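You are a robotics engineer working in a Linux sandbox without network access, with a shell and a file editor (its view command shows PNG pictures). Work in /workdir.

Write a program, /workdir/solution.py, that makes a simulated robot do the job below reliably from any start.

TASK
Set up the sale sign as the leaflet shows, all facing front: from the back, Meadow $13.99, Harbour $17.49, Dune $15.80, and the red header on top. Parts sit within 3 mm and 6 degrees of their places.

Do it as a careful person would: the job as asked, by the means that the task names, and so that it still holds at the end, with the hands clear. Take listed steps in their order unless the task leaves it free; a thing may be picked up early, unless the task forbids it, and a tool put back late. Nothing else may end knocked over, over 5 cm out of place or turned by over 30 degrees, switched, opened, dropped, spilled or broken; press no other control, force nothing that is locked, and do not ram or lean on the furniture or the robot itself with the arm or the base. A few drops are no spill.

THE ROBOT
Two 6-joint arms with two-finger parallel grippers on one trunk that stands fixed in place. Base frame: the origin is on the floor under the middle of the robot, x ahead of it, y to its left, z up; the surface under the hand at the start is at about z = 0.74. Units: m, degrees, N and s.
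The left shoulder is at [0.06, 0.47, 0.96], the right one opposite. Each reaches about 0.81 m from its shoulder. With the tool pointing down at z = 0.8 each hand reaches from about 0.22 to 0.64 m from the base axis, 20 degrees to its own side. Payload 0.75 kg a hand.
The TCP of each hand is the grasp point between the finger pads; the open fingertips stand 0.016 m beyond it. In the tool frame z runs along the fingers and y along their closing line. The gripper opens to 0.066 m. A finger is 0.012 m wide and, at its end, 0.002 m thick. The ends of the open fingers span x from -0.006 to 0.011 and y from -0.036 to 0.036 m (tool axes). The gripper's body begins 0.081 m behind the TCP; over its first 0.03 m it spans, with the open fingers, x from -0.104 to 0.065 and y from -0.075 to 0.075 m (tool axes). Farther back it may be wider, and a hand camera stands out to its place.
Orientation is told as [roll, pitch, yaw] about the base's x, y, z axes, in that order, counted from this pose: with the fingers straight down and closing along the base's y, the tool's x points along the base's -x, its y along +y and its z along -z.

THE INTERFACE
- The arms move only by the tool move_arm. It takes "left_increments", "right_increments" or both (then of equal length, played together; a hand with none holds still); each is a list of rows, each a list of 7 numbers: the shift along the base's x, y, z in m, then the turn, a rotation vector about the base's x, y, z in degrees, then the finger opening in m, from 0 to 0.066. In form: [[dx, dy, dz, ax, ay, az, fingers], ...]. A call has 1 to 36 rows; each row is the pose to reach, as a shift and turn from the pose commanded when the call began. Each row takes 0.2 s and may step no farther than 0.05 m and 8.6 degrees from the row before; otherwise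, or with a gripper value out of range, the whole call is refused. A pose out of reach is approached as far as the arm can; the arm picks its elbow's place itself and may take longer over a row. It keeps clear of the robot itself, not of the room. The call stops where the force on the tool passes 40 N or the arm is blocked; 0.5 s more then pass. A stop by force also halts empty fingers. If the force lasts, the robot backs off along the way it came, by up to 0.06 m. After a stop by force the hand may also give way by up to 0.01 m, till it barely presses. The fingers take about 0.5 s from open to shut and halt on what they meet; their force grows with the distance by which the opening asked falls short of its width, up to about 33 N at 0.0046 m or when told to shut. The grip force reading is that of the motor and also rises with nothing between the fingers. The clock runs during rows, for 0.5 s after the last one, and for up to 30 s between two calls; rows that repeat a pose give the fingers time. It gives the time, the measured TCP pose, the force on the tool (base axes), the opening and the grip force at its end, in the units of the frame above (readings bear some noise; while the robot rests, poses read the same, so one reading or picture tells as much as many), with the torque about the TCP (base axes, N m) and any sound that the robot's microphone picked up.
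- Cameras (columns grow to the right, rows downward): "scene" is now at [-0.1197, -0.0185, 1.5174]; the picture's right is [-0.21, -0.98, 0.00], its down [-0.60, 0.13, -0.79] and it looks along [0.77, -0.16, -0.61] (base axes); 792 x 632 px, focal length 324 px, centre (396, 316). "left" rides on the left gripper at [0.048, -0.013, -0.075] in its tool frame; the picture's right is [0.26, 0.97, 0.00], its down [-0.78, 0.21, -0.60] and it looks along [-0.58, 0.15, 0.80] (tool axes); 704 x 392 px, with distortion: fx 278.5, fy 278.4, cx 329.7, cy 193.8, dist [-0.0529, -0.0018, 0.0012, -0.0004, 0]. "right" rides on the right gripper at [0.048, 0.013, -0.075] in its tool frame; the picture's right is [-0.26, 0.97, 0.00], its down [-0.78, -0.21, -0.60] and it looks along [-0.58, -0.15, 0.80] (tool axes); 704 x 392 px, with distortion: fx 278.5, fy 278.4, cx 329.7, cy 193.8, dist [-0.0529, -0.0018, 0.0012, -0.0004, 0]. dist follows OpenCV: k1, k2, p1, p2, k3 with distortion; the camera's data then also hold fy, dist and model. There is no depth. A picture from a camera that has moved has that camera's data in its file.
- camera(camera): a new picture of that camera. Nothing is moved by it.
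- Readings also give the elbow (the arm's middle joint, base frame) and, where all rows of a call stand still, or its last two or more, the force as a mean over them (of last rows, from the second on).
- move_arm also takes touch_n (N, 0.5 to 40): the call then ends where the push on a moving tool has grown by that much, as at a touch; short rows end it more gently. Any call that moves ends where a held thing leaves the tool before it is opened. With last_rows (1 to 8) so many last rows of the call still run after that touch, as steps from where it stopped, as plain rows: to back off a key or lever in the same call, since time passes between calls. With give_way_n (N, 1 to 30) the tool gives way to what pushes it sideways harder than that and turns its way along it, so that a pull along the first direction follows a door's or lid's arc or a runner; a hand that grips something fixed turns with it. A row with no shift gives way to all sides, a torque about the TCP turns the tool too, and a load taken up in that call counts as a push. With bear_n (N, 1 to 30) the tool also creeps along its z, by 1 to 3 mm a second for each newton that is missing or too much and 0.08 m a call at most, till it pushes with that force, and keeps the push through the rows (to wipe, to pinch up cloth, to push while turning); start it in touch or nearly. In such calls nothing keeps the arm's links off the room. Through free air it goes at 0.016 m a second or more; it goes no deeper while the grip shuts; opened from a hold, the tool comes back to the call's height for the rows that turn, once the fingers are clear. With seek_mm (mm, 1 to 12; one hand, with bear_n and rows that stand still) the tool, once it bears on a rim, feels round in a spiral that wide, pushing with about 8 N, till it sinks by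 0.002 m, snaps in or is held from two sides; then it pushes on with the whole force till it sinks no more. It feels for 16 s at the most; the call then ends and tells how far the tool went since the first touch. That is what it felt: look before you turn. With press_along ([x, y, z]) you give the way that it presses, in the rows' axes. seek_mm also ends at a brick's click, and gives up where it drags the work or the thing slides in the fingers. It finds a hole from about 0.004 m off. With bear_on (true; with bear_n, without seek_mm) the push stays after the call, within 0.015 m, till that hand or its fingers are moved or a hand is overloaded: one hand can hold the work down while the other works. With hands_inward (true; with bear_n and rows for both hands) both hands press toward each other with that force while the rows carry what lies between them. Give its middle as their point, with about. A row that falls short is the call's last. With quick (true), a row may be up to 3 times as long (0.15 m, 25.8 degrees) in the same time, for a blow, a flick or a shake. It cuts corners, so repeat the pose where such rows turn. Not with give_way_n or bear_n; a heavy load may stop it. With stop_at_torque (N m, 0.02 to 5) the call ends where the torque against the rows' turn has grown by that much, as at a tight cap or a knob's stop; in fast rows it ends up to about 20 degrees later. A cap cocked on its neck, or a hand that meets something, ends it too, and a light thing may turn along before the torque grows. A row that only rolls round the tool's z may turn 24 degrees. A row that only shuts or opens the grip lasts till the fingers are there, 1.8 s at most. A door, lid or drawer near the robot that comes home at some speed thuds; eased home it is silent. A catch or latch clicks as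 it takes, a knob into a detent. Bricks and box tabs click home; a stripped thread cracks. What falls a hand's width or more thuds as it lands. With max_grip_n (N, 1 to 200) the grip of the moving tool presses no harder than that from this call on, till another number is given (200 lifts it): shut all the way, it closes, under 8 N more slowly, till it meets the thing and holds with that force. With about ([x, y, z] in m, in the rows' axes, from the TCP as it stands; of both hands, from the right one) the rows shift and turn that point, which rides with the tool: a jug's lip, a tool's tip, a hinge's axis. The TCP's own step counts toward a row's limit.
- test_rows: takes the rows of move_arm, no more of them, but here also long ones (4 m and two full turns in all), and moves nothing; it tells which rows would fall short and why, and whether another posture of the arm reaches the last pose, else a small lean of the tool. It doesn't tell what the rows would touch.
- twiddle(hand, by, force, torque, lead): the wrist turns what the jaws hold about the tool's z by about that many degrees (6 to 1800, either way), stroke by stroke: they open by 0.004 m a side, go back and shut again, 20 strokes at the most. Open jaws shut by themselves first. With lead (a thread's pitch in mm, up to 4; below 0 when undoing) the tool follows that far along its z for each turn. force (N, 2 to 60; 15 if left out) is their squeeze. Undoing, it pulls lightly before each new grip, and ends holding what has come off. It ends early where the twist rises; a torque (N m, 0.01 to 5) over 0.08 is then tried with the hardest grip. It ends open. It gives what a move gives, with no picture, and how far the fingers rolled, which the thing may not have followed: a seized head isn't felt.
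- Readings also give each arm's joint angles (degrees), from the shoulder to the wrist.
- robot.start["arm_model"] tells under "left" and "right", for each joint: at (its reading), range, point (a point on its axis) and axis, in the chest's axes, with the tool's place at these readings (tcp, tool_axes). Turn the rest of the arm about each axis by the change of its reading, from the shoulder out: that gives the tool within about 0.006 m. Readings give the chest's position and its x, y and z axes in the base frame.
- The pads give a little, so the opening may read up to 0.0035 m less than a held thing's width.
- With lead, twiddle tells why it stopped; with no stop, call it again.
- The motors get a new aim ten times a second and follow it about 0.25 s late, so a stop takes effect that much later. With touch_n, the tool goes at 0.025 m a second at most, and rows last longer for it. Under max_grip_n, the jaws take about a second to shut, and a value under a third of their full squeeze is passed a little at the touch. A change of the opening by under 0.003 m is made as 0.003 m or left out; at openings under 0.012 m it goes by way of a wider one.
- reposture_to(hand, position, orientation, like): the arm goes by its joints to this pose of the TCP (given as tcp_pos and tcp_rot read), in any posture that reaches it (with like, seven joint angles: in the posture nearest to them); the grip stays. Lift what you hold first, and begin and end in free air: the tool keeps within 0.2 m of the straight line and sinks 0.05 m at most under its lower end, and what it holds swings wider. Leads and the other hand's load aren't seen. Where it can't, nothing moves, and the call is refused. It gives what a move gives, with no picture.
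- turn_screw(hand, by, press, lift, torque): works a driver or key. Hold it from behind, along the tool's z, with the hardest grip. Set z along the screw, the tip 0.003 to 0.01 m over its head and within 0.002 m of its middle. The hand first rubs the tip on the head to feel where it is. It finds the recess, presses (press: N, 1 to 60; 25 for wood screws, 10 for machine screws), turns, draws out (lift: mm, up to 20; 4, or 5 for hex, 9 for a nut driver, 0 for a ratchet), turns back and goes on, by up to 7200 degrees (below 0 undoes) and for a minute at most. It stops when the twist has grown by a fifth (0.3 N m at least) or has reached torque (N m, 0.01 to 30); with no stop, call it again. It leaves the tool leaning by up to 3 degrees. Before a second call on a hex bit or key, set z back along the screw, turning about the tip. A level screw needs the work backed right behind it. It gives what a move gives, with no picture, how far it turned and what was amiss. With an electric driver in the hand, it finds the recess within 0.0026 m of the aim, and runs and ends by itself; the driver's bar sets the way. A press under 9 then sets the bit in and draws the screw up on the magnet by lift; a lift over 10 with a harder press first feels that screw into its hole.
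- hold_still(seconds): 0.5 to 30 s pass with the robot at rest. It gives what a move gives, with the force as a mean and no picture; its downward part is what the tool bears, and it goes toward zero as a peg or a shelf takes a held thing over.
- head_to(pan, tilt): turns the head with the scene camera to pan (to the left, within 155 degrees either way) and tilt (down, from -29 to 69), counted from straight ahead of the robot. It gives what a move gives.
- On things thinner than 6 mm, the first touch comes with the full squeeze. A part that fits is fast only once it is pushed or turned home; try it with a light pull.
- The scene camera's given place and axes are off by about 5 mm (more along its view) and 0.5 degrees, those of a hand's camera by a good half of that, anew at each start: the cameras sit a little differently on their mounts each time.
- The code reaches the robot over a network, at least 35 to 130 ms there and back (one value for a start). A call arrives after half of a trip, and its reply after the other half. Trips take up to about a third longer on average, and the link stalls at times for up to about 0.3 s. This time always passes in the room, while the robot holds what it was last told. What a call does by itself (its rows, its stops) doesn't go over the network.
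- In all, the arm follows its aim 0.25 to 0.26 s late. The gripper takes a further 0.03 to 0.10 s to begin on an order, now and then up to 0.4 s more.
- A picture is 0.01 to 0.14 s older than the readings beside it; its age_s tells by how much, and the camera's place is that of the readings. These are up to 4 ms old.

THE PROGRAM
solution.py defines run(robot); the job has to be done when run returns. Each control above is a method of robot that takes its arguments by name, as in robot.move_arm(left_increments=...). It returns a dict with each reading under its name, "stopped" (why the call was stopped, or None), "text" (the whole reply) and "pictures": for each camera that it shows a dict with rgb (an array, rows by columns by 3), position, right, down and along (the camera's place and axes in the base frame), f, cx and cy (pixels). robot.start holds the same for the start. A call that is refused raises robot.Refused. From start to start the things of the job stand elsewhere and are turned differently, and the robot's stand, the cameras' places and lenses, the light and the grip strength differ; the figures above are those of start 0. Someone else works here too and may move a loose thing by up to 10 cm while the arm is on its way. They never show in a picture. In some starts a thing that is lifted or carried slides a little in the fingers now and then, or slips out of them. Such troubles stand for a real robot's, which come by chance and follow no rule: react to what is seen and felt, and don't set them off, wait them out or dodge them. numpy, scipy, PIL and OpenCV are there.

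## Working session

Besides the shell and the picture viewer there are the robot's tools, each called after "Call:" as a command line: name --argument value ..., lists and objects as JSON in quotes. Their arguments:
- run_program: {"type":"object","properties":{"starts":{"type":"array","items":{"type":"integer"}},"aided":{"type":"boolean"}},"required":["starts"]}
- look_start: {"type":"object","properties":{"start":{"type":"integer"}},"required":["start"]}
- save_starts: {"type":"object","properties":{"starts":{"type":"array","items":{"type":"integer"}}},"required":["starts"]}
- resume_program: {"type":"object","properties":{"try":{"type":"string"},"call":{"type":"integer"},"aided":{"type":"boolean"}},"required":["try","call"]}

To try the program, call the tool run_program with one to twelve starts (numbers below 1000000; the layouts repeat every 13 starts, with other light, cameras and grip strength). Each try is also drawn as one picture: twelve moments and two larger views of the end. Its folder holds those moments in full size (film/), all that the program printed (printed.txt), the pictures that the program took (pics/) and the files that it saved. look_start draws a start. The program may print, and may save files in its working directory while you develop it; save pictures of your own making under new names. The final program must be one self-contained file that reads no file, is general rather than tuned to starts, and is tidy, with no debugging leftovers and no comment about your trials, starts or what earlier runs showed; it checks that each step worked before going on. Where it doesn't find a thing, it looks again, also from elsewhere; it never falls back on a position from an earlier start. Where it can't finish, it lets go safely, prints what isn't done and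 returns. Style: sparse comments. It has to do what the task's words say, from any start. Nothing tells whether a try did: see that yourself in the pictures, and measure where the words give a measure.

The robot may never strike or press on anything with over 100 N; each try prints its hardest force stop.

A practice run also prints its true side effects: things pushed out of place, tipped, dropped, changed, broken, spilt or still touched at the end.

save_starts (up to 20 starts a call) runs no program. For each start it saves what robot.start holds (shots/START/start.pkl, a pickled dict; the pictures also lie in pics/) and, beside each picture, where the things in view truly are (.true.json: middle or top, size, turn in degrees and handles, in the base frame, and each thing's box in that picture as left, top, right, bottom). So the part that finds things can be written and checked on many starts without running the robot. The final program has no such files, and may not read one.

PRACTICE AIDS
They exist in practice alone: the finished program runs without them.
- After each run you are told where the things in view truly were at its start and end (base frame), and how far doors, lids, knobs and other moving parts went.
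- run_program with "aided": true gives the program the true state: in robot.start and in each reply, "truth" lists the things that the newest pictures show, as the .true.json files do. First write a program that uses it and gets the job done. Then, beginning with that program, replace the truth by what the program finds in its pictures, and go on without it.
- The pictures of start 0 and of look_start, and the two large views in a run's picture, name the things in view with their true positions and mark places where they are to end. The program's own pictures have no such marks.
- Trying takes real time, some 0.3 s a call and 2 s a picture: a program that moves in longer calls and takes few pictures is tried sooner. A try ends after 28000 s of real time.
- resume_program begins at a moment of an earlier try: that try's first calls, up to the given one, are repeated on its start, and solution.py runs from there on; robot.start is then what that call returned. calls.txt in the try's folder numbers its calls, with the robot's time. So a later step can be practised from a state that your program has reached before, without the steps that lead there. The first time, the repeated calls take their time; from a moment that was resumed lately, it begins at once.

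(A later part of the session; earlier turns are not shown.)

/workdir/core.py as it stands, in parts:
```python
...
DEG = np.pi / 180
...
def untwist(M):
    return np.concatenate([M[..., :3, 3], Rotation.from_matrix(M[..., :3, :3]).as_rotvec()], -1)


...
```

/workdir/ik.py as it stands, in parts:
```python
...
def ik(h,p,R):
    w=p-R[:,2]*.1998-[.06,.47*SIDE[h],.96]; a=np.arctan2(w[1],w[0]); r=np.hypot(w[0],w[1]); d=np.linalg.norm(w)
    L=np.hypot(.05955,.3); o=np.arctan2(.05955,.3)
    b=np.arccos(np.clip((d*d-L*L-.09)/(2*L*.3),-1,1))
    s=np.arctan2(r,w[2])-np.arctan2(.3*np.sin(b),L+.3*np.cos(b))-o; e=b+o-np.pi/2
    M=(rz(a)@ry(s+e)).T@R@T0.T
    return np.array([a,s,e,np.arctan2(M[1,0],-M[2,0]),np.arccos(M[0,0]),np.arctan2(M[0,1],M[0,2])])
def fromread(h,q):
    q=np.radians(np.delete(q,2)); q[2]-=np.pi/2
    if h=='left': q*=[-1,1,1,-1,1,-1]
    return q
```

```bash
cd /workdir; cat > t_err.py <<'E'
from core import *
import pickle,ik
from lib0 import rpy
from scipy.optimize import least_squares
np.set_printoptions(precision=2,suppress=True,linewidth=200)
D=[d for d in pickle.load(open('true.pkl','rb')) if d[5].support>.75 and d[5].count>200 and (d[0]=='a' or d[1]%12==0)]
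for d in D:
    q=ik.ik('right',d[3][:3,3],d[3][:3,:3]); qt=ik.ik('right',d[4][:3,3],d[4][:3,:3]); e=untwist(inv(d[3])@d[4])
    print(d[0],d[1],q/DEG,'dq',(qt-q)/DEG,'tool',e[:3]*1e3,e[3:]/DEG)
fr=pickle.load(open('runs/006_start0/fr.pkl','rb')); q0=fr[23][0]; p0=None
for i,(q,r) in enumerate(fr):
    p=np.array(r['right_tcp_pos']); p0=p if p0 is None else p0
    print(i,(q-q0)/DEG,(ik.fromread('right',r['right_joint angles'])-q)/DEG,(p-p0)*1e3) if i<30 or i>=72 else 0
E
python3 t_err.py
```

```text
a 1 [ 46.03  36.6  -17.94  -0.09  71.57  46.09] dq [ 0.68  2.51 -3.86 -2.05  2.84 -1.76] tool [-4.62  3.75  3.12] [ 2.44 -0.37 -3.02]
a 2 [ 35.26  42.08 -25.58   0.06  73.45  35.27] dq [ 0.8   2.52 -3.96 -2.03  2.71 -1.66] tool [-4.13  3.71  3.5 ] [ 2.33 -0.08 -2.96]
a 3 [ 31.38  62.87 -71.4   11.51 114.68  34.7 ] dq [ 0.84  6.21 -7.37 -1.27  6.48 -0.2 ] tool [ 0.7  -2.89 22.15] [ 4.35  3.68 -0.58]
a 4 [ 34.91  44.23 -28.26 -20.78  52.77  44.2 ] dq [ 0.91  2.38 -3.75 -2.1   2.54 -1.98] tool [-2.21  5.75  4.  ] [ 1.89 -0.49 -3.6 ]
a 6 [ 41.39  51.88 -32.57 -50.77  40.73  72.24] dq [ 0.93  2.53 -4.51 -0.87  2.82 -3.62] tool [-2.75  8.25  2.03] [ 1.35 -1.13 -3.82]
a 11 [ -5.27  50.08 -40.66   1.03  82.15 -75.21] dq [ 1.62  1.07 -1.92 -2.14  1.84 -0.8 ] tool [-8.04  2.32  0.67] [-0.42  2.36 -2.68]
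a 18 [ 47.37  30.7  -31.62  -0.18  91.38  47.69] dq [ 0.73  2.58 -3.64 -2.12  2.35 -1.8 ] tool [-4.37  3.41  3.64] [ 2.4  -0.68 -2.41]
b 12 [ 36.9   50.63 -41.11  -6.17  72.9   38.37] dq [ 0.83  3.36 -5.85 -2.08  3.79 -1.94] tool [-3.33  4.49  3.41] [ 2.32 -0.24 -3.  ]
b 24 [ 36.54  51.68 -42.51  -6.2   73.15  37.9 ] dq [ 0.83  3.52 -6.12 -2.09  3.88 -1.96] tool [-3.36  4.52  3.76] [ 2.32 -0.24 -2.99]
b 36 [ 37.35  52.19 -44.12  -6.24  74.03  38.72] dq [ 0.82  3.71 -6.48 -2.1   4.07 -1.99] tool [-3.31  4.47  3.84] [ 2.34 -0.27 -2.96]
c 0 [ 36.12  47.63 -35.66 -12.92  62.83  40.13] dq [ 0.86  2.98 -5.05 -2.02  3.39 -2.07] tool [-2.92  5.15  3.76] [ 2.16 -0.25 -3.3 ]
c 12 [ 36.08  48.31 -36.29 -12.14  62.67  40.36] dq [ 0.84  3.07 -5.23 -2.01  3.48 -2.11] tool [-2.88  5.09  4.08] [ 2.17 -0.23 -3.34]
c 24 [ 36.1   48.49 -36.15 -13.02  62.48  41.08] dq [ 0.85  3.06 -5.26 -1.99  3.54 -2.13] tool [-2.93  5.21  3.69] [ 2.17 -0.24 -3.32]
c 36 [ 36.17  48.64 -36.29 -13.07  62.42  40.34] dq [ 0.85  3.05 -5.23 -1.99  3.52 -2.14] tool [-2.98  5.15  3.71] [ 2.16 -0.23 -3.33]
0 [0.   0.   0.   0.   0.33 0.  ] [ 0.05 -1.16  2.07  0.03 -1.56  0.04] [0. 0. 0.]
1 [0.   0.   0.   0.   0.67 0.  ] [-0.05 -0.86  2.07  0.13 -1.19 -0.26] [-2.  -2.  -3.7]
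2 [0. 0. 0. 0. 1. 0.] [-0.05 -0.86  2.07  0.13 -1.53 -0.26] [-1.6 -2.3 -3.8]
3 [0.   0.   0.   0.   1.33 0.  ] [-0.05 -0.86  2.07  0.13 -1.46 -0.16] [-2.7 -3.2 -4.3]
4 [0.   0.   0.   0.   1.67 0.  ] [-0.05 -0.86  1.97  0.13 -1.39 -0.26] [-3.5 -4.2 -4.5]
5 [0. 0. 0. 0. 2. 0.] [-0.05 -0.76  1.77  0.13 -1.23 -0.16] [-4.2 -4.9 -4.9]
6 [0.   0.   0.   0.   1.67 0.  ] [-0.05 -0.76  1.77  0.13 -1.09 -0.16] [-3.8 -4.6 -4.8]
7 [0.   0.   0.   0.   1.33 0.  ] [-0.05 -0.66  1.57  0.13 -0.76 -0.16] [-3.2 -4.4 -4.4]
8 [0. 0. 0. 0. 1. 0.] [-0.05 -0.66  1.47  0.13 -0.43 -0.16] [-2.9 -4.1 -4. ]
9 [0.   0.   0.   0.   0.67 0.  ] [-0.05 -0.46  1.77  0.13 -1.39 -0.06] [-0.6 -1.8 -6.4]
10 [0.   0.   0.   0.   0.33 0.  ] [-0.05 -0.46  1.87  0.13 -1.06 -0.16] [-1.  -2.1 -6.7]
11 [0. 0. 0. 0. 0. 0.] [-0.05 -0.36  1.27  0.13 -0.53 -0.26] [ 0.5 -1.1 -3.9]
12 [ 0.    0.    0.    0.   -0.33  0.  ] [-0.05 -0.36  1.17  0.13 -0.29 -0.26] [ 1.  -0.6 -3.7]
13 [ 0.    0.    0.    0.   -0.67  0.  ] [-0.05 -0.36  1.07  0.33 -0.16 -0.26] [ 1.6  0.5 -3.4]
14 [ 0.  0.  0.  0. -1.  0.] [-0.05 -0.26  1.07  0.23 -0.83  0.04] [ 4.2  2.7 -2.6]
15 [ 0.    0.    0.    0.   -1.33  0.  ] [-0.05 -0.26  1.07  0.23 -0.49  0.04] [ 4.1  2.7 -2.7]
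16 [ 0.    0.    0.    0.   -1.67  0.  ] [-0.05 -0.26  1.07  0.23 -0.56 -0.16] [ 5.5  3.9 -2.2]
17 [ 0.  0.  0.  0. -2.  0.] [-0.05 -0.26  1.07  0.23 -0.33 -0.16] [ 5.6  4.  -2.3]
18 [ 0.    0.    0.    0.   -1.67  0.  ] [-0.05 -0.26  1.37  0.23 -1.16 -0.06] [ 5.1  4.  -4.2]
19 [ 0.    0.    0.    0.   -1.33  0.  ] [-0.05 -0.26  1.37  0.23 -0.89 -0.16] [ 3.6  2.7 -5.1]
20 [ 0.  0.  0.  0. -1.  0.] [-0.05 -0.26  1.37  0.23 -1.23 -0.16] [ 3.6  2.7 -5.2]
21 [ 0.    0.    0.    0.   -0.67  0.  ] [-0.05 -0.26  1.37  0.23 -0.86 -0.36] [ 2.   1.1 -5.7]
22 [ 0.    0.    0.    0.   -0.33  0.  ] [-0.05 -0.16  1.67  0.23 -1.39 -0.36] [ 1.8  1.1 -7.5]
23 [0. 0. 0. 0. 0. 0.] [-0.05 -0.16  1.67 -0.07 -1.33  0.14] [ 1.  -0.8 -7.9]
24 [0.   0.   0.   0.33 0.   0.  ] [-0.05 -0.16  1.47 -0.11 -0.73 -0.06] [-0.5 -1.  -7.4]
25 [0.   0.   0.   0.67 0.   0.  ] [-0.05 -0.16  1.37  0.26 -0.73 -0.16] [-1.5  0.7 -7.3]
26 [0. 0. 0. 1. 0. 0.] [-0.05 -0.16  1.27 -0.07 -0.63 -0.16] [-1.3  0.9 -6.8]
27 [0.   0.   0.   1.33 0.   0.  ] [-0.05 -0.16  1.27  0.29 -0.63 -0.16] [-2.2  2.5 -7.2]
28 [0.   0.   0.   1.67 0.   0.  ] [-0.05 -0.16  1.17 -0.04 -0.63 -0.16] [-2.1  2.6 -7.2]
29 [0. 0. 0. 2. 0. 0.] [-0.05 -0.16  1.27  0.23 -0.63 -0.26] [-3.2  4.1 -7.6]
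72 [0.1 0.  0.  0.  0.  0. ] [-0.15  0.14  1.47  0.13 -0.93 -0.36] [  0.4  -1.2 -10.1]
73 [0.2 0.  0.  0.  0.  0. ] [-0.15  0.14  1.47  0.03 -0.93 -0.16] [-0.1 -0.3 -9.8]
74 [0.3 0.  0.  0.  0.  0. ] [-0.15  0.14  1.47  0.03 -0.93 -0.06] [ -0.4   0.4 -10.1]
75 [0.4 0.  0.  0.  0.  0. ] [-0.25  0.14  1.47 -0.07 -0.93  0.04] [ -0.9   0.9 -10.3]
76 [0.5 0.  0.  0.  0.  0. ] [-0.15  0.14  1.47 -0.07 -0.93  0.24] [ -1.9   2.3 -10.2]
77 [0.6 0.  0.  0.  0.  0. ] [-0.25  0.14  1.47 -0.07 -0.83 -0.06] [ -2.2   2.2 -10.2]
78 [0.5 0.  0.  0.  0.  0. ] [-0.15  0.14  1.47 -0.07 -0.73 -0.16] [ -2.6   1.9 -10.1]
79 [0.4 0.  0.  0.  0.  0. ] [-0.05  0.14  1.37  0.23 -0.63 -0.26] [ -2.8   2.4 -10.3]
80 [0.3 0.  0.  0.  0.  0. ] [ 0.05  0.14  1.27  0.23 -0.63 -0.36] [-2.6  2.5 -9.3]
81 [0.2 0.  0.  0.  0.  0. ] [ 0.05  0.14  1.17  0.23 -0.63 -0.46] [-1.8  1.8 -9.2]
82 [0.1 0.  0.  0.  0.  0. ] [-0.05  0.14  1.17  0.33 -0.63 -0.56] [-1.1  0.6 -9.3]
83 [0. 0. 0. 0. 0. 0.] [ 0.05  0.14  1.37  0.23 -1.13 -0.06] [ -0.3   0.8 -10.2]
84 [-0.1  0.   0.   0.   0.   0. ] [ 0.05  0.14  1.47  0.23 -1.13 -0.06] [  0.3  -0.4 -10.3]
85 [-0.2  0.   0.   0.   0.   0. ] [ 0.05  0.14  1.47  0.23 -1.13 -0.06] [  0.5  -1.1 -10.4]
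86 [-0.3  0.   0.   0.   0.   0. ] [ 0.05  0.14  1.47  0.23 -1.23 -0.16] [  1.4  -1.8 -10.3]
87 [-0.4  0.   0.   0.   0.   0. ] [ 0.15  0.14  1.57  0.23 -0.73 -0.06] [  0.4  -3.3 -10.9]
88 [-0.5  0.   0.   0.   0.   0. ] [ 0.15  0.14  1.37  0.23 -0.73 -0.06] [  1.2  -3.8 -10. ]
89 [-0.6  0.   0.   0.   0.   0. ] [ 0.05  0.14  1.27  0.23 -0.63 -0.06] [ 2.6 -5.3 -9.6]
90 [-0.5  0.   0.   0.   0.   0. ] [-0.05  0.14  1.27  0.23 -0.63 -0.06] [ 2.8 -5.3 -9.5]
91 [-0.4  0.   0.   0.   0.   0. ] [-0.15  0.14  1.27  0.23 -0.63 -0.06] [ 2.7 -5.3 -9.3]
92 [-0.3  0.   0.   0.   0.   0. ] [-0.25  0.14  1.17  0.23 -0.53 -0.06] [ 2.8 -5.2 -9.1]
93 [-0.2  0.   0.   0.   0.   0. ] [-0.25  0.14  1.17  0.23 -0.63  0.04] [ 2.1 -4.1 -9.2]
94 [-0.1  0.   0.   0.   0.   0. ] [-0.15  0.14  1.07 -0.07 -0.63  0.04] [ 2.1 -2.8 -8.8]
95 [0. 0. 0. 0. 0. 0.] [-0.15  0.14  1.07 -0.07 -0.73  0.04] [ 1.6 -1.9 -8.9]
```

```bash
cd /workdir; ls; cat build.sh; cat src/a_base.py; cat src/b_vision.py
```

```text
build.sh
core.py
dollar.py
fing.pkl
fing.py
fing2.py
geo.py
ik.py
kin.py
lib0.py
log_a.pkl
log_b.pkl
log_c.pkl
mont.py
pics
runs
shots
sign0.pkl
sign1.pkl
sign2.pkl
signfit.py
signfit2.py
signfit3.py
solution.py
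src
start0
t_err.py
t_sign.py
true.pkl
v
vis0.py
#!/bin/bash
cd /workdir; cat src/[a-y]_*.py > core.py
if [ -n "$1" ]; then cat core.py "$1" > solution.py; fi
"""Set up the sale sign: three rows of a style block and four digits, then the header."""
import itertools

import cv2
import numpy as np
from numpy.linalg import inv, norm
from scipy.spatial.transform import Rotation

MM = 1e-3
DEG = np.pi / 180
TABLE_Z = 0.74
RNG = np.random.default_rng(0)


# ---------------------------------------------------------------- frames

def pose(p=(0, 0, 0), R=np.eye(3)):
    R, p = np.asarray(R, float), np.asarray(p, float)
    M = np.zeros(np.broadcast_shapes(R.shape[:-2], p.shape[:-1]) + (4, 4))
    M[..., :3, :3], M[..., :3, 3], M[..., 3, 3] = R, p, 1
    return M


def rot(axis, angle):
    c, s = np.cos(angle), np.sin(angle)
    i, j = (axis + 1) % 3, (axis + 2) % 3
    R = np.zeros(np.shape(angle) + (3, 3))
    R[..., axis, axis] = 1
    R[..., i, i], R[..., i, j], R[..., j, i], R[..., j, j] = c, -s, s, c
    return R


def turn(axis, angle):
    return pose(R=rot(axis, angle))


def twist(x):
    x = np.asarray(x, float)
    return pose(x[..., :3], Rotation.from_rotvec(x[..., 3:]).as_matrix())


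def untwist(M):
    return np.concatenate([M[..., :3, 3], Rotation.from_matrix(M[..., :3, :3]).as_rotvec()], -1)


def apply(M, P):
    return np.asarray(P, float) @ np.swapaxes(M[..., :3, :3], -1, -2) + (M[..., None, :3, 3] if np.ndim(P) > 1 else M[..., :3, 3])


def shifted(M, d):
    return pose(d) @ M


def yaw_of(M):
    return np.arctan2(M[1, 0] - M[0, 1], M[0, 0] + M[1, 1])


def tilt_of(M):
    return np.arccos(np.clip(M[2, 2], -1, 1))


def angle_between(A, B):
    return norm(untwist(inv(A) @ B)[..., 3:], axis=-1)


def unit(v):
    return v / np.maximum(norm(v, axis=-1, keepdims=True), 1e-12)


def spread(shift, angle):
    """Covariance of a pose, from standard deviations in mm and degrees."""
    return np.diag(np.r_[np.ones(3) * shift * MM, np.ones(3) * angle * DEG] ** 2)


def moved_cov(cov, M):
    """A pose covariance of frame A, told in the frame B = A @ M."""
    Rt, p = M[:3, :3].T, M[:3, 3]
    A = np.block([[Rt, -Rt @ np.cross(np.eye(3), p)], [np.zeros((3, 3)), Rt]])
    return A @ cov @ A.T


def grid(*axes):
    return np.array(list(itertools.product(*axes)), float)


# ---------------------------------------------------------------- pictures

# One finger in the tool frame, y counted from half the opening: its blade and its root.
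BLADE = np.array([[x, y, z] for z, xs, ys in ((15.5, (0, 10), (0, 2.2)), (-42, (-21, 22), (6, 26)))
                  for x in xs for y in ys]) * MM
ROOT = np.array([[x, y, z] for y in (6, 27) for x, z in
                 ((22, -42), (-21, -42), (-26, -62), (29, -48), (31, -56), (27, -64), (15, -70))]) * MM


def fingers(points, gap):
    return [points * [1, s, 1] + [0, s * gap / 2, 0] for s in (1, -1)]


def sample(image, uv):
    flat = np.asarray(uv, np.float32).reshape(-1, 2)
    padded = np.resize(flat, (-(-max(len(flat), 1) // 512), 512, 2))
    values = cv2.remap(image, padded, None, cv2.INTER_LINEAR, borderMode=cv2.BORDER_REPLICATE)
    return values.reshape((-1,) + image.shape[2:])[:len(flat)].reshape(np.shape(uv)[:-1] + image.shape[2:])


class Picture:
    def __init__(self, data):
        self.f = np.array([data["f"], data.get("fy", data["f"])])
        self.centre = np.array([data["cx"], data["cy"]])
        self.dist = np.array(data.get("dist", np.zeros(5)), float)
        axes = np.array([data["right"], data["down"], data["along"]]).T
        self.told = self.cam = pose(data["position"], Rotation.from_matrix(axes).as_matrix())
        self.rgb = cv2.GaussianBlur(np.asarray(data["rgb"], np.float32), (0, 0), 0.6)
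        self.grey = self.rgb.mean(2)
        self.free = np.zeros(self.grey.shape, np.float32)
        self.free[3:-3, 3:-3] = 1
        self.maps = {}

    def project(self, P):
        z = np.maximum(P[..., 2], 1e-3)
        x, y = P[..., 0] / z, P[..., 1] / z
        k1, k2, p1, p2, _ = self.dist
        r = np.minimum(x * x + y * y, 3.5)
        k = 1 + r * (k1 + k2 * r)
        uv = np.stack([x * k + 2 * p1 * x * y + p2 * (r + 2 * x * x),
                       y * k + 2 * p2 * x * y + p1 * (r + 2 * y * y)], -1)
        return np.clip(uv * self.f + self.centre, -3000, 3000)

    def pixels(self, P):
        return self.project(apply(inv(self.cam), P))

    def on_level(self, uv, z):
        matrix = np.array([[self.f[0], 0, self.centre[0]], [0, self.f[1], self.centre[1]], [0, 0, 1]])
        xy = cv2.undistortPoints(np.asarray(uv, float).reshape(-1, 1, 2), matrix, self.dist)[:, 0]
        rays = np.c_[xy, np.ones(len(xy))] @ self.cam[:3, :3].T
        return self.cam[:3, 3] + rays * ((z - self.cam[2, 3]) / np.minimum(rays[:, 2:], -1e-3))

    def hide(self, hull, margin=4):
        """Leave out the pixels of a convex body, given by its corners in the camera's frame."""
        P = (hull[:, None, None] + (hull[None] - hull[:, None])[:, :, None] * np.linspace(0, 1, 7)[:, None]).reshape(-1, 3)
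        P = P[(P[:, 2] > 0.004) & (np.hypot(P[:, 0], P[:, 1]) < 2 * P[:, 2])]
        if len(P):
            outline = cv2.convexHull(self.project(P).round().astype(np.int32))
            cv2.fillConvexPoly(self.free, outline, 0)
            cv2.polylines(self.free, [outline], True, 0, 2 * margin)

    def feature(self, name, blur=0):
        if (name, blur) not in self.maps:
            if blur:
                weight = cv2.GaussianBlur(self.free, (0, 0), blur) + 1e-6
                self.maps[name, blur] = cv2.GaussianBlur(self.feature(name) * self.free, (0, 0), blur) / weight
            elif name == "light":
                self.maps[name, blur] = np.log(self.grey + 8)
            else:
                self.maps[name, blur] = self.colour(name)
        return self.maps[name, blur]

    def colour(self, name):
        """How much each pixel has of a part's colour, from 0 to 1."""
        if "chroma" not in self.maps:
            logs = np.log(cv2.GaussianBlur(self.rgb, (0, 0), 0.8) + 12)
            chroma = np.dstack([logs[..., 0] - logs[..., 1], logs[..., 1] - logs[..., 2]])
            plain = (self.free > 0) & (self.grey > 0.6 * np.percentile(self.grey, 92)) & (norm(chroma, axis=2) < 0.25)
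            self.maps["chroma"] = chroma - (np.median(chroma[plain], 0) if plain.any() else 0)
            self.maps["white"] = np.median(self.grey[plain]) if plain.any() else self.grey.max()
        chroma = self.maps["chroma"]
        hue, width, strength, dimmest = COLOURS[name]
        off = (np.arctan2(chroma[..., 1], chroma[..., 0]) / DEG - hue + 180) % 360 - 180
        return (np.clip(2 - 2 * np.abs(off) / width, 0, 1) * np.clip(2 * norm(chroma, axis=2) / strength - 0.7, 0, 1)
                * np.clip(5 * (self.grey / self.maps["white"] / dimmest - 0.8), 0, 1)).astype(np.float32)


# Hue and its half width in degrees, strength, and least brightness against the table.
COLOURS = {"meadow": (82, 25, 0.5, 0.3), "harbour": (-135, 50, 0.2, 0.25),
           "dune": (-8, 35, 0.2, 0.45), "header": (5, 35, 0.8, 0.12)}


class Model:
    """What a thing looks like, in its own frame: oriented edge points and groups of shaded points."""

    def __init__(self):
        self.edge = np.zeros((0, 3))
        self.along = np.zeros((0, 3))
        self.sides = np.zeros((0, 2, 3))
        self.sign = np.zeros(0)
        self.shades = []

    def add_line(self, a, b, sides, step, sign=0):
        """sign: +1 if the picture is darker to the left of a -> b, as seen from outside."""
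        a, b = np.array(a, float), np.array(b, float)
        n = max(1, int(norm(b - a) / step))
        end = 0.5 if sign else 1.0
        self.edge = np.r_[self.edge, a + (b - a) * ((np.arange(n) + end) / (n - 1 + 2 * end))[:, None]]
        self.along = np.r_[self.along, np.tile(unit(b - a), (n, 1))]
        self.sides = np.r_[self.sides, np.tile(np.array(sides, float), (n, 1, 1))]
        self.sign = np.r_[self.sign, np.full(n, sign)]

    def add_outline(self, corners, normal, step, sign=0):
        for a, b in zip(corners, np.roll(corners, -1, 0)):
            if norm(b - a) > 0.6 * step or not sign:
                self.add_line(a, b, (normal, normal), step, sign)

    def add_shade(self, feature, points, values, normal=None):
        self.shades.append((feature, np.array(points, float), np.array(values, float), normal))

    def hidden(self, points, eye):
        return np.zeros(len(points), bool)

    def shades_from(self, eye):
        return [(feature, P, values) for feature, P, values, normal in self.shades
                if normal is None or unit(eye - P.mean(0)) @ normal > 0.15]


def behind_box(points, eye, box, half):
    """Which points a box (its pose, half sizes) hides from the eye."""
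    P, e = apply(inv(box), points), apply(inv(box), eye)
    d = e - P
    d[np.abs(d) < 1e-9] = 1e-9
    a, b = (-half - P) / d, (half - P) / d
    near, far = np.minimum(a, b).max(1), np.maximum(a, b).min(1)
    return (near < far) & (far > 0) & (near < 1)


def unseen(model, points, eye, screens):
    out = model.hidden(points, eye)
    for box, half in screens:
        out = out | behind_box(points, eye, box, half)
    return out


def likeness(pic, groups, K, blur):
    """Mean correlation between the shaded points and the picture, for each pose K (model to camera)."""
    total, count = 0, 0
    for feature, P, values in groups:
        uv = pic.project(apply(K, P))
        w = sample(pic.free, uv)
        seen = sample(pic.feature(feature, blur), uv)
        n = w.sum(-1, keepdims=True) + 1e-6
        a = values - (w * values).sum(-1, keepdims=True) / n
        b = seen - (w * seen).sum(-1, keepdims=True) / n
        r = (w * a * b).sum(-1) / np.sqrt(((w * a * a).sum(-1) + 0.1) * ((w * b * b).sum(-1) + 1e-3 * n[..., 0]))
        total, count = total + r * np.minimum(n[..., 0] / 40, 1), count + 1
    return total / max(count, 1)


def open_groups(model, eye, screens):
    groups = []
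    for feature, P, values in model.shades_from(eye):
        keep = ~unseen(model, P, eye, screens)
        if keep.sum() > 10:
            groups.append((feature, P[keep], values[keep]))
    return groups


def search(pic, model, K, cov, screens=(), rounds=9, n=250):
    """Coarse pose by the cross-entropy method, about K with covariance cov."""
    groups = open_groups(model, inv(K)[:3, 3], screens)
    if not groups:
        return K
    some = groups[0][1]
    some = some[sample(pic.free, pic.project(apply(K, some))) > 0][::7]
    some = some if len(some) else groups[0][1][::7]
    prior, mean = inv(cov), np.zeros(6)
    cov = cov * 2
    for _ in range(rounds):
        x = np.r_[[mean], RNG.multivariate_normal(mean, cov, n)]
        Ks = K @ twist(x)
        scatter = np.median(pic.project(apply(Ks[:40], some)).std(0))
        blur = int(np.clip(2 ** np.floor(np.log2(scatter / 3 + 1e-6)), 1, model.coarsest))
        score = likeness(pic, groups, Ks, blur) - 0.002 * np.einsum("ni,ij,nj->n", x, prior, x)
        best = x[np.argsort(-score)[:n // 10]]
        mean, cov = best.mean(0), 0.7 * np.cov(best.T) + 0.25 * cov
    return K @ twist(mean)


def find_edges(pic, uv, tangent, sign, reach):
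    """The nearest strong edge across each point: its offset in pixels, its strength, the normals."""
    normal = np.c_[-tangent[:, 1], tangent[:, 0]]
    s = np.arange(-reach - 1, reach + 1.01, 0.5)
    wide = np.where(sign == 0, 1.5, 0.5)[:, None, None, None]
    at = (uv[:, None, None] + normal[:, None, None] * s[:, None, None]
          + tangent[:, None, None] * wide * np.arange(-1, 2)[:, None])
    profile = sample(pic.rgb, at).mean(2)
    slope = profile[:, 2:] - profile[:, :-2]
    g = np.where(sign[:, None] == 0, norm(slope, axis=2) / 3 ** 0.5, slope.mean(2) * sign[:, None])
    s = s[1:-1]
    peak = (g[:, 1:-1] >= g[:, 2:]) & (g[:, 1:-1] > g[:, :-2])
    k = np.argmax(np.sqrt(np.maximum(g[:, 1:-1], 0)) * peak * np.exp(-0.7 * (s[1:-1] / reach) ** 2), 1) + 1
    i = np.arange(len(k))
    a, b, c = g[i, k - 1], g[i, k], g[i, k + 1]
    return s[k] + np.clip(0.25 * (a - c) / np.minimum(a - 2 * b + c, -1e-6), -0.5, 0.5), b * peak[i, k - 1], normal


class Fit:
    def __init__(self, K, info, support, count):
        self.K, self.info, self.support, self.count = K, info, support, count


def track(pic, model, K, cov, screens=(), reaches=(5, 3, 2, 2), anchor=None):
    """Fit the model's edges to the picture. cov is that of the pose `anchor` (K if not given)."""
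    anchor, prior = K if anchor is None else anchor, inv(cov)
    steps = twist(np.eye(6) * 1e-5)
    info, support, count = np.zeros((6, 6)), 0, 0
    for reach in reaches:
        eye = inv(K)[:3, 3]
        facing = np.einsum("nkj,nj->nk", model.sides, unit(eye - model.edge)).max(1)
        uv = pic.project(apply(K, model.edge))
        keep = (facing > 0.12) & (sample(pic.free, uv) > 0.99)
        keep[keep] = ~unseen(model, model.edge[keep], eye, screens)
        count = keep.sum()
        if count < 12:
            return Fit(K, np.zeros((6, 6)), 0, count)
        P, uv = model.edge[keep], uv[keep]
        tangent = unit(pic.project(apply(K, P + 1e-4 * model.along[keep])) - uv)
        offset, strength, normal = find_edges(pic, uv, tangent, model.sign[keep], reach)
        target = uv + normal * offset[:, None]
        trust = np.clip(strength / 5 - 0.2, 0, 1)
        for _ in range(3):
            uv = pic.project(apply(K, P))
            r = ((target - uv) * normal).sum(1)
            J = ((pic.project(apply(K @ steps, P)) - uv) * normal).sum(2).T / 1e-5
            w = trust / (1 + (r / (reach / 4)) ** 2) / (reach / 3) ** 2
            info = J.T @ (J * w[:, None])
            K = K @ twist(np.linalg.solve(info + prior, J.T @ (w * r) - prior @ untwist(inv(anchor) @ K)))
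        support = np.mean((np.abs(r) < 0.8) & (trust > 0.1))
    return Fit(K, info, support, count)


def locate(pic, model, K, cov, screens=(), tries=2, enough=0.6):
    """The best of a few coarse searches, each followed by the edge fit."""
    best = None
    for _ in range(tries):
        fit = track(pic, model, search(pic, model, K, cov, screens), cov * 4, screens, anchor=K)
        if best is None or fit.support > best.support:
            best = fit
        if best.support > enough:
            break
    return best


# ---------------------------------------------------------------- the stand

# The stand's frame: origin under the middle of its front edge, x to the back, y to the left.
HALF_WIDTH = 0.125
STEP_X = np.array([0, 66, 132, 198, 224.5]) * MM
STEP_Z = np.array([19.0, 31.3, 43.6, 55.8]) * MM
POCKET_X = 33.2 * MM
POCKET_Y = np.array([84.5, 12.1, -20.0, -62.1, -94.2]) * MM
POCKET_HALF = np.array([[13.6, 28.6]] + [[13.6, 13.6]] * 4) * MM
POCKET_DEPTH = 9 * MM
SLOT_X = 212.1 * MM
SLOT_HALF = np.array([3.6, 101.0]) * MM
DOLLAR = ("46.5,40.4 44.8,41.3 44,44 42.5,46.9 39.4,48.3 36.7,48 33.8,45.6 32.2,41.4 26.9,41.2 27.6,43.8 "
          "30,45 29.2,48.8 26.2,47.8 23.7,44.6 22.9,41.3 20.5,41.1 20.6,39.6 23.1,39.4 23.8,35.7 25,33.6 "
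          "28.1,32 31,32.2 33.4,33.5 34.6,35.2 36,39.3 40.7,39.4 40.5,38.1 38.1,36.3 38.8,32.8 42.1,34 "
          "43.4,35.5 44.5,39.2")
UP, FRONT, LEFT = np.array([0, 0, 1.]), np.array([-1., 0, 0]), np.array([0, 1., 0])


def polygon(text):
    return np.array([pair.split(",") for pair in text.split()], float) * MM


def inside(outline, points):
    outline = (outline / MM).astype(np.float32)
    return np.array([cv2.pointPolygonTest(outline, (x / MM, y / MM), False) > 0 for x, y in points[:, :2]])


def rectangle(x, y, z, hx, hy):
    return np.array([[x - hx, y - hy, z], [x + hx, y - hy, z], [x + hx, y + hy, z], [x - hx, y + hy, z]])


def stand_height(P, pockets=True):
    x, y = P[..., 0], P[..., 1]
    step = np.clip(np.searchsorted(STEP_X, x) - 1, 0, 3)
    z = STEP_Z[step]
    if pockets:
        in_row = (step < 3) & (np.abs(x - STEP_X[step] - POCKET_X) < POCKET_HALF[0, 0])
        z = z - POCKET_DEPTH * (in_row & (np.abs(y[..., None] - POCKET_Y) < POCKET_HALF[:, 1]).any(-1))
    return np.where((x > 0) & (x < STEP_X[4]) & (np.abs(y) < HALF_WIDTH), z, 0)


class Stand(Model):
    coarsest = 8

    def __init__(self):
        super().__init__()
        w, dollar = HALF_WIDTH, polygon(DOLLAR)
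        circle = np.array([24.3, -41.1]) * MM + 2.65 * MM * rot(2, np.arange(10) * np.pi / 5)[:, :2, 0]
        self.add_line((0, -w, 0), (0, w, 0), (FRONT, FRONT), 5 * MM)
        points, values = [], []
        for i, z in enumerate(STEP_Z):
            x0, x1 = STEP_X[i:i + 2]
            self.add_outline(rectangle((x0 + x1) / 2, 0, z, (x1 - x0) / 2, w), UP, 4 * MM)
            low = STEP_Z[i - 1] if i else 0
            for s in (1, -1):
                self.add_line((x0, s * w, low), (x0, s * w, z), (FRONT, s * LEFT), 3 * MM)
            riser = grid([x0], np.linspace(-0.12, 0.12, 14), [(z + low) / 2])
            top = grid([x0 + 5 * MM, x1 - 5 * MM], np.linspace(-0.12, 0.12, 14), [z])
            points += [riser, top]
            values += [np.zeros(len(riser)), np.full(len(top), 0.35)]
            if i == 3:
                break
            x = x0 + POCKET_X
            for y, (hx, hy) in zip(POCKET_Y, POCKET_HALF):
                self.add_outline(rectangle(x, y, z, hx, hy), UP, 2.5 * MM)
                self.add_line((x + hx, y - hy, z - POCKET_DEPTH), (x + hx, y + hy, z - POCKET_DEPTH), (UP, UP), 5 * MM)
                wall = grid([x + hx], y + np.array([-0.7, 0, 0.7]) * hy, [z - POCKET_DEPTH / 2])
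                rim = grid(x + np.array([-8, 8]) * MM, y + np.array([-1, 1]) * (hy + 2.4 * MM), [z])
                points += [wall, rim]
                values += [np.full(3, -0.2), np.full(4, 0.35)]
            for outline, step in ((dollar, 3.2 * MM), (circle, 2.2 * MM)):
                self.add_outline(np.c_[outline + [x0, 0], np.full(len(outline), z + 0.2 * MM)], UP, 1.6 * MM, -1)
                lo, hi = outline.min(0) - step, outline.max(0) + step
                marks = grid(np.arange(lo[0], hi[0], step), np.arange(lo[1], hi[1], step), [z])
                points.append(marks + [x0, 0, 0])
                values.append(np.where(inside(outline, marks), 1, 0.35))
        self.add_outline(rectangle(SLOT_X, 0, STEP_Z[3], *SLOT_HALF), UP, 4 * MM)
        sides = grid(np.arange(5, 220, 12) * MM, [-w - 6 * MM, w + 6 * MM], [0])
        sides[:, 2] = stand_height(sides * [1, 0, 1], False)
        around = np.r_[grid([-20 * MM, -10 * MM], np.linspace(-w, w, 18), [0]), sides,
                       grid([STEP_X[4] + 8 * MM], np.linspace(-w, w, 12), [STEP_Z[3]])]
        self.add_shade("light", np.concatenate(points + [around]), np.concatenate(values + [np.ones(len(around))]))

    def hidden(self, points, eye):
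        rays = points[:, None] + unit(eye - points)[:, None] * (np.geomspace(1.5, 70, 14) * MM)[:, None]
        return (rays[..., 2] < stand_height(rays) - 0.1 * MM).any(1)


class Fingertips(Model):
    """The outline of the open fingers, which shows how the camera sits on the hand."""

    def __init__(self, gap):
        super().__init__()
        tip, tip_out, heel, back, knee = np.array(
            [[9.8, 0, 15.5], [9.6, 2.6, 15.5], [0, 0, 15.5], [-21.1, 5.8, -42.5], [21.1, 26.3, -41]]) * MM
        for s in (1, -1):
            for a, b, t0, t1, step, sign in ((tip, heel, 0.1, 0.9, 1.2, s), (heel, back, 0.04, 0.6, 2.5, s),
                                             (tip_out, knee, 0.05, 0.55, 2.5, -s)):
                ends = [(a + t * (b - a)) * [1, s, 1] + [0, s * gap / 2, 0] for t in (t0, t1)]
                self.add_line(*ends, (-UP, -UP), step * MM, sign)
```

```bash
cd /workdir; cat lib0.py; cat ik.py; cat solution.py | tail -60; cat mont.py; ls runs shots
```

```text
import time, pickle, numpy as np
from scipy.spatial.transform import Rotation as Rot
R0=np.diag([-1.,1,-1])
def rpy(*a): return Rot.from_euler('xyz',a,degrees=True).as_matrix()@R0
def rv(v): return Rot.from_rotvec(v,degrees=True).as_matrix()
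class B:
    def __init__(s,robot):
        s.r=robot; s.last=robot.start; s.log=[]
        s.cmd={h:s.pose(h) for h in ('left','right')}; s.gap={'left':.066,'right':.066}
    def pose(s,h): return np.array(s.last[h+'_tcp_pos']),rpy(*s.last[h+'_tcp_rot'])
    def go(s,h,p,R,gap=None,step=.035,astep=7,**k):
        if gap is not None: s.gap[h]=gap
        p=np.array(p,float)
        while True:
            p0,Q=s.cmd[h]; d=p-p0; w=Rot.from_matrix(R@Q.T).as_rotvec(degrees=True)
            n=max(1,int(np.ceil(max(np.linalg.norm(d)/step,np.linalg.norm(w)/astep)))); m=min(n,34)
            rows=[[*(d*i/n),*(w*i/n),s.gap[h]] for i in range(1,m+1)]; rows.append(rows[-1])
            s.last=s.r.move_arm(**{h+'_increments':[[float(x) for x in r] for r in rows]},**k)
            s.cmd[h]=(p0+d*m/n,rv(w*m/n)@Q)
            if s.last['stopped']:
                print('STOP',s.last['text']); s.cmd[h]=s.pose(h); return
            if m==n: break
        a,A=s.pose(h)
        print(h,p,'err',((a-p)*1e3).round(1),Rot.from_matrix(A@R.T).as_rotvec(degrees=True).round(1),s.last[h+'_joint angles'],s.last[h+'_force'],[ (k,v) for k,v in s.last.items() if 'short' in k])
    def shot(s,c,tag=''):
        r=s.r.camera(camera=c); p=r['pictures'][c]
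        s.log.append(dict(cam=c,tag=tag,pic=p,read={k:v for k,v in s.last.items() if k not in('pictures','text')},truth=r.get('truth')))
        return p
    def save(s): pickle.dump(s.log,open('log.pkl','wb'))
import numpy as np
from scipy.spatial.transform import Rotation as Rot
SIDE={'left':1,'right':-1}
def rx(a): c,s=np.cos(a),np.sin(a); return np.array([[1,0,0],[0,c,-s],[0,s,c]])
def ry(a): c,s=np.cos(a),np.sin(a); return np.array([[c,0,s],[0,1,0],[-s,0,c]])
def rz(a): c,s=np.cos(a),np.sin(a); return np.array([[c,-s,0],[s,c,0],[0,0,1]])
T0=ry(np.pi/2)
def fk(h,q):
    # q: azimuth, shoulder, elbow(reading-90), forearm roll, pitch, roll (rad), right-arm signs
    R=rz(q[0])@ry(q[1]); p=np.array([.06,.47*SIDE[h],.96])+R@[.05955,0,.3]
    R=R@ry(q[2]); p=p+R@[.3,0,0]; R=R@rx(q[3])@ry(q[4])@rx(q[5])@T0
    return p+R[:,2]*.1998,R
def ik(h,p,R):
    w=p-R[:,2]*.1998-[.06,.47*SIDE[h],.96]; a=np.arctan2(w[1],w[0]); r=np.hypot(w[0],w[1]); d=np.linalg.norm(w)
    L=np.hypot(.05955,.3); o=np.arctan2(.05955,.3)
    b=np.arccos(np.clip((d*d-L*L-.09)/(2*L*.3),-1,1))
    s=np.arctan2(r,w[2])-np.arctan2(.3*np.sin(b),L+.3*np.cos(b))-o; e=b+o-np.pi/2
    M=(rz(a)@ry(s+e)).T@R@T0.T
    return np.array([a,s,e,np.arctan2(M[1,0],-M[2,0]),np.arccos(M[0,0]),np.arctan2(M[0,1],M[0,2])])
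def fromread(h,q):
    q=np.radians(np.delete(q,2)); q[2]-=np.pi/2
    if h=='left': q*=[-1,1,1,-1,1,-1]
    return q
    def pose(s,h): return np.array(s.last[h+'_tcp_pos']),rpy(*s.last[h+'_tcp_rot'])
    def go(s,h,p,R,gap=None,step=.035,astep=7,**k):
        if gap is not None: s.gap[h]=gap
        p=np.array(p,float)
        while True:
            p0,Q=s.cmd[h]; d=p-p0; w=Rot.from_matrix(R@Q.T).as_rotvec(degrees=True)
            n=max(1,int(np.ceil(max(np.linalg.norm(d)/step,np.linalg.norm(w)/astep)))); m=min(n,34)
            rows=[[*(d*i/n),*(w*i/n),s.gap[h]] for i in range(1,m+1)]; rows.append(rows[-1])
            s.last=s.r.move_arm(**{h+'_increments':[[float(x) for x in r] for r in rows]},**k)
            s.cmd[h]=(p0+d*m/n,rv(w*m/n)@Q)
            if s.last['stopped']:
                print('STOP',s.last['text']); s.cmd[h]=s.pose(h); return
            if m==n: break
        a,A=s.pose(h)
        print(h,p,'err',((a-p)*1e3).round(1),Rot.from_matrix(A@R.T).as_rotvec(degrees=True).round(1),s.last[h+'_joint angles'],s.last[h+'_force'],[ (k,v) for k,v in s.last.items() if 'short' in k])
    def shot(s,c,tag=''):
        r=s.r.camera(camera=c); p=r['pictures'][c]
        s.log.append(dict(cam=c,tag=tag,pic=p,read={k:v for k,v in s.last.items() if k not in('pictures','text')},truth=r.get('truth')))
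        return p
    def save(s): pickle.dump(s.log,open('log.pkl','wb'))
import numpy as np
from scipy.spatial.transform import Rotation as Rot
SIDE={'left':1,'right':-1}
def rx(a): c,s=np.cos(a),np.sin(a); return np.array([[1,0,0],[0,c,-s],[0,s,c]])
def ry(a): c,s=np.cos(a),np.sin(a); return np.array([[c,0,s],[0,1,0],[-s,0,c]])
def rz(a): c,s=np.cos(a),np.sin(a); return np.array([[c,-s,0],[s,c,0],[0,0,1]])
T0=ry(np.pi/2)
def fk(h,q):
    # q: azimuth, shoulder, elbow(reading-90), forearm roll, pitch, roll (rad), right-arm signs
    R=rz(q[0])@ry(q[1]); p=np.array([.06,.47*SIDE[h],.96])+R@[.05955,0,.3]
    R=R@ry(q[2]); p=p+R@[.3,0,0]; R=R@rx(q[3])@ry(q[4])@rx(q[5])@T0
    return p+R[:,2]*.1998,R
def ik(h,p,R):
    w=p-R[:,2]*.1998-[.06,.47*SIDE[h],.96]; a=np.arctan2(w[1],w[0]); r=np.hypot(w[0],w[1]); d=np.linalg.norm(w)
    L=np.hypot(.05955,.3); o=np.arctan2(.05955,.3)
    b=np.arccos(np.clip((d*d-L*L-.09)/(2*L*.3),-1,1))
    s=np.arctan2(r,w[2])-np.arctan2(.3*np.sin(b),L+.3*np.cos(b))-o; e=b+o-np.pi/2
    M=(rz(a)@ry(s+e)).T@R@T0.T
    return np.array([a,s,e,np.arctan2(M[1,0],-M[2,0]),np.arccos(M[0,0]),np.arctan2(M[0,1],M[0,2])])
def fromread(h,q):
    q=np.radians(np.delete(q,2)); q[2]-=np.pi/2
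    if h=='left': q*=[-1,1,1,-1,1,-1]
    return q
def run(robot):
    b=B(robot)
    b.go('left',[.3,.4,1.0],rpy(0,0,0))
    b.go('right',[.45,-.15,.95],rpy(0,0,0),gap=.04)
    P=np.array([.58,-.14,.87]); R=rpy(0,-20,0)
    b.go('right',P+[0,0,.02],R); b.go('right',P,R)
    q0=ik('right',P,R); fr=[]
    for j,amp in ((4,2.),(3,2.),(5,2.),(0,.6)):
        for k,d in enumerate(list(range(1,7))+list(range(5,-7,-1))+list(range(-5,1))):
            q=q0.copy(); q[j]+=np.radians(d*amp/6); p,Q=fk('right',q)
            b.go('right',p,Q); fr.append((q,{k:v for k,v in b.last.items() if k.startswith('right') or k=='time_s'}))
            if k%2: b.shot('right',f'j{j}')
    pickle.dump(fr,open('fr.pkl','wb'))
    b.go('right',[.55,-.39,.9],rpy(0,-20,0),gap=.066)
    b.go('right',[.60,-.39,.86],rpy(0,-20,0)); b.shot('right','h')
    b.go('right',[.65,-.39,.84],rpy(0,-30,0)); b.shot('right','h')
    b.save()
import sys,cv2,numpy as np
def mont(ims,out,cols=2,scale=1,labels=None):
    h=max(i.shape[0] for i in ims); w=max(i.shape[1] for i in ims); T=[]
    for k,i in enumerate(ims):
        t=np.zeros((h,w,3),np.uint8); t[:i.shape[0],:i.shape[1]]=i if i.ndim==3 else i[...,None]
        t=cv2.resize(t,None,fx=scale,fy=scale,interpolation=cv2.INTER_CUBIC if scale>1 else cv2.INTER_AREA)
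        if labels: cv2.putText(t,str(labels[k]),(3,14),0,.45,(0,255,0),1)
        T.append(t)
    while len(T)%cols: T.append(T[0]*0)
    cv2.imwrite(out,np.vstack([np.hstack(T[i:i+cols]) for i in range(0,len(T),cols)]))
if __name__=='__main__':
    fs=sys.argv[4:]
    mont([cv2.imread(f)[::-1,::-1] if ('left' in f or 'right' in f) else cv2.imread(f) for f in fs],sys.argv[1],int(sys.argv[2]),float(sys.argv[3]),[f.split('/')[-1] for f in fs])
runs:
002_start3
003_start0
004_start0
005_start0
006_start0

shots:
0
1
10
11
12
2
3
4
5
6
7
8
9
```

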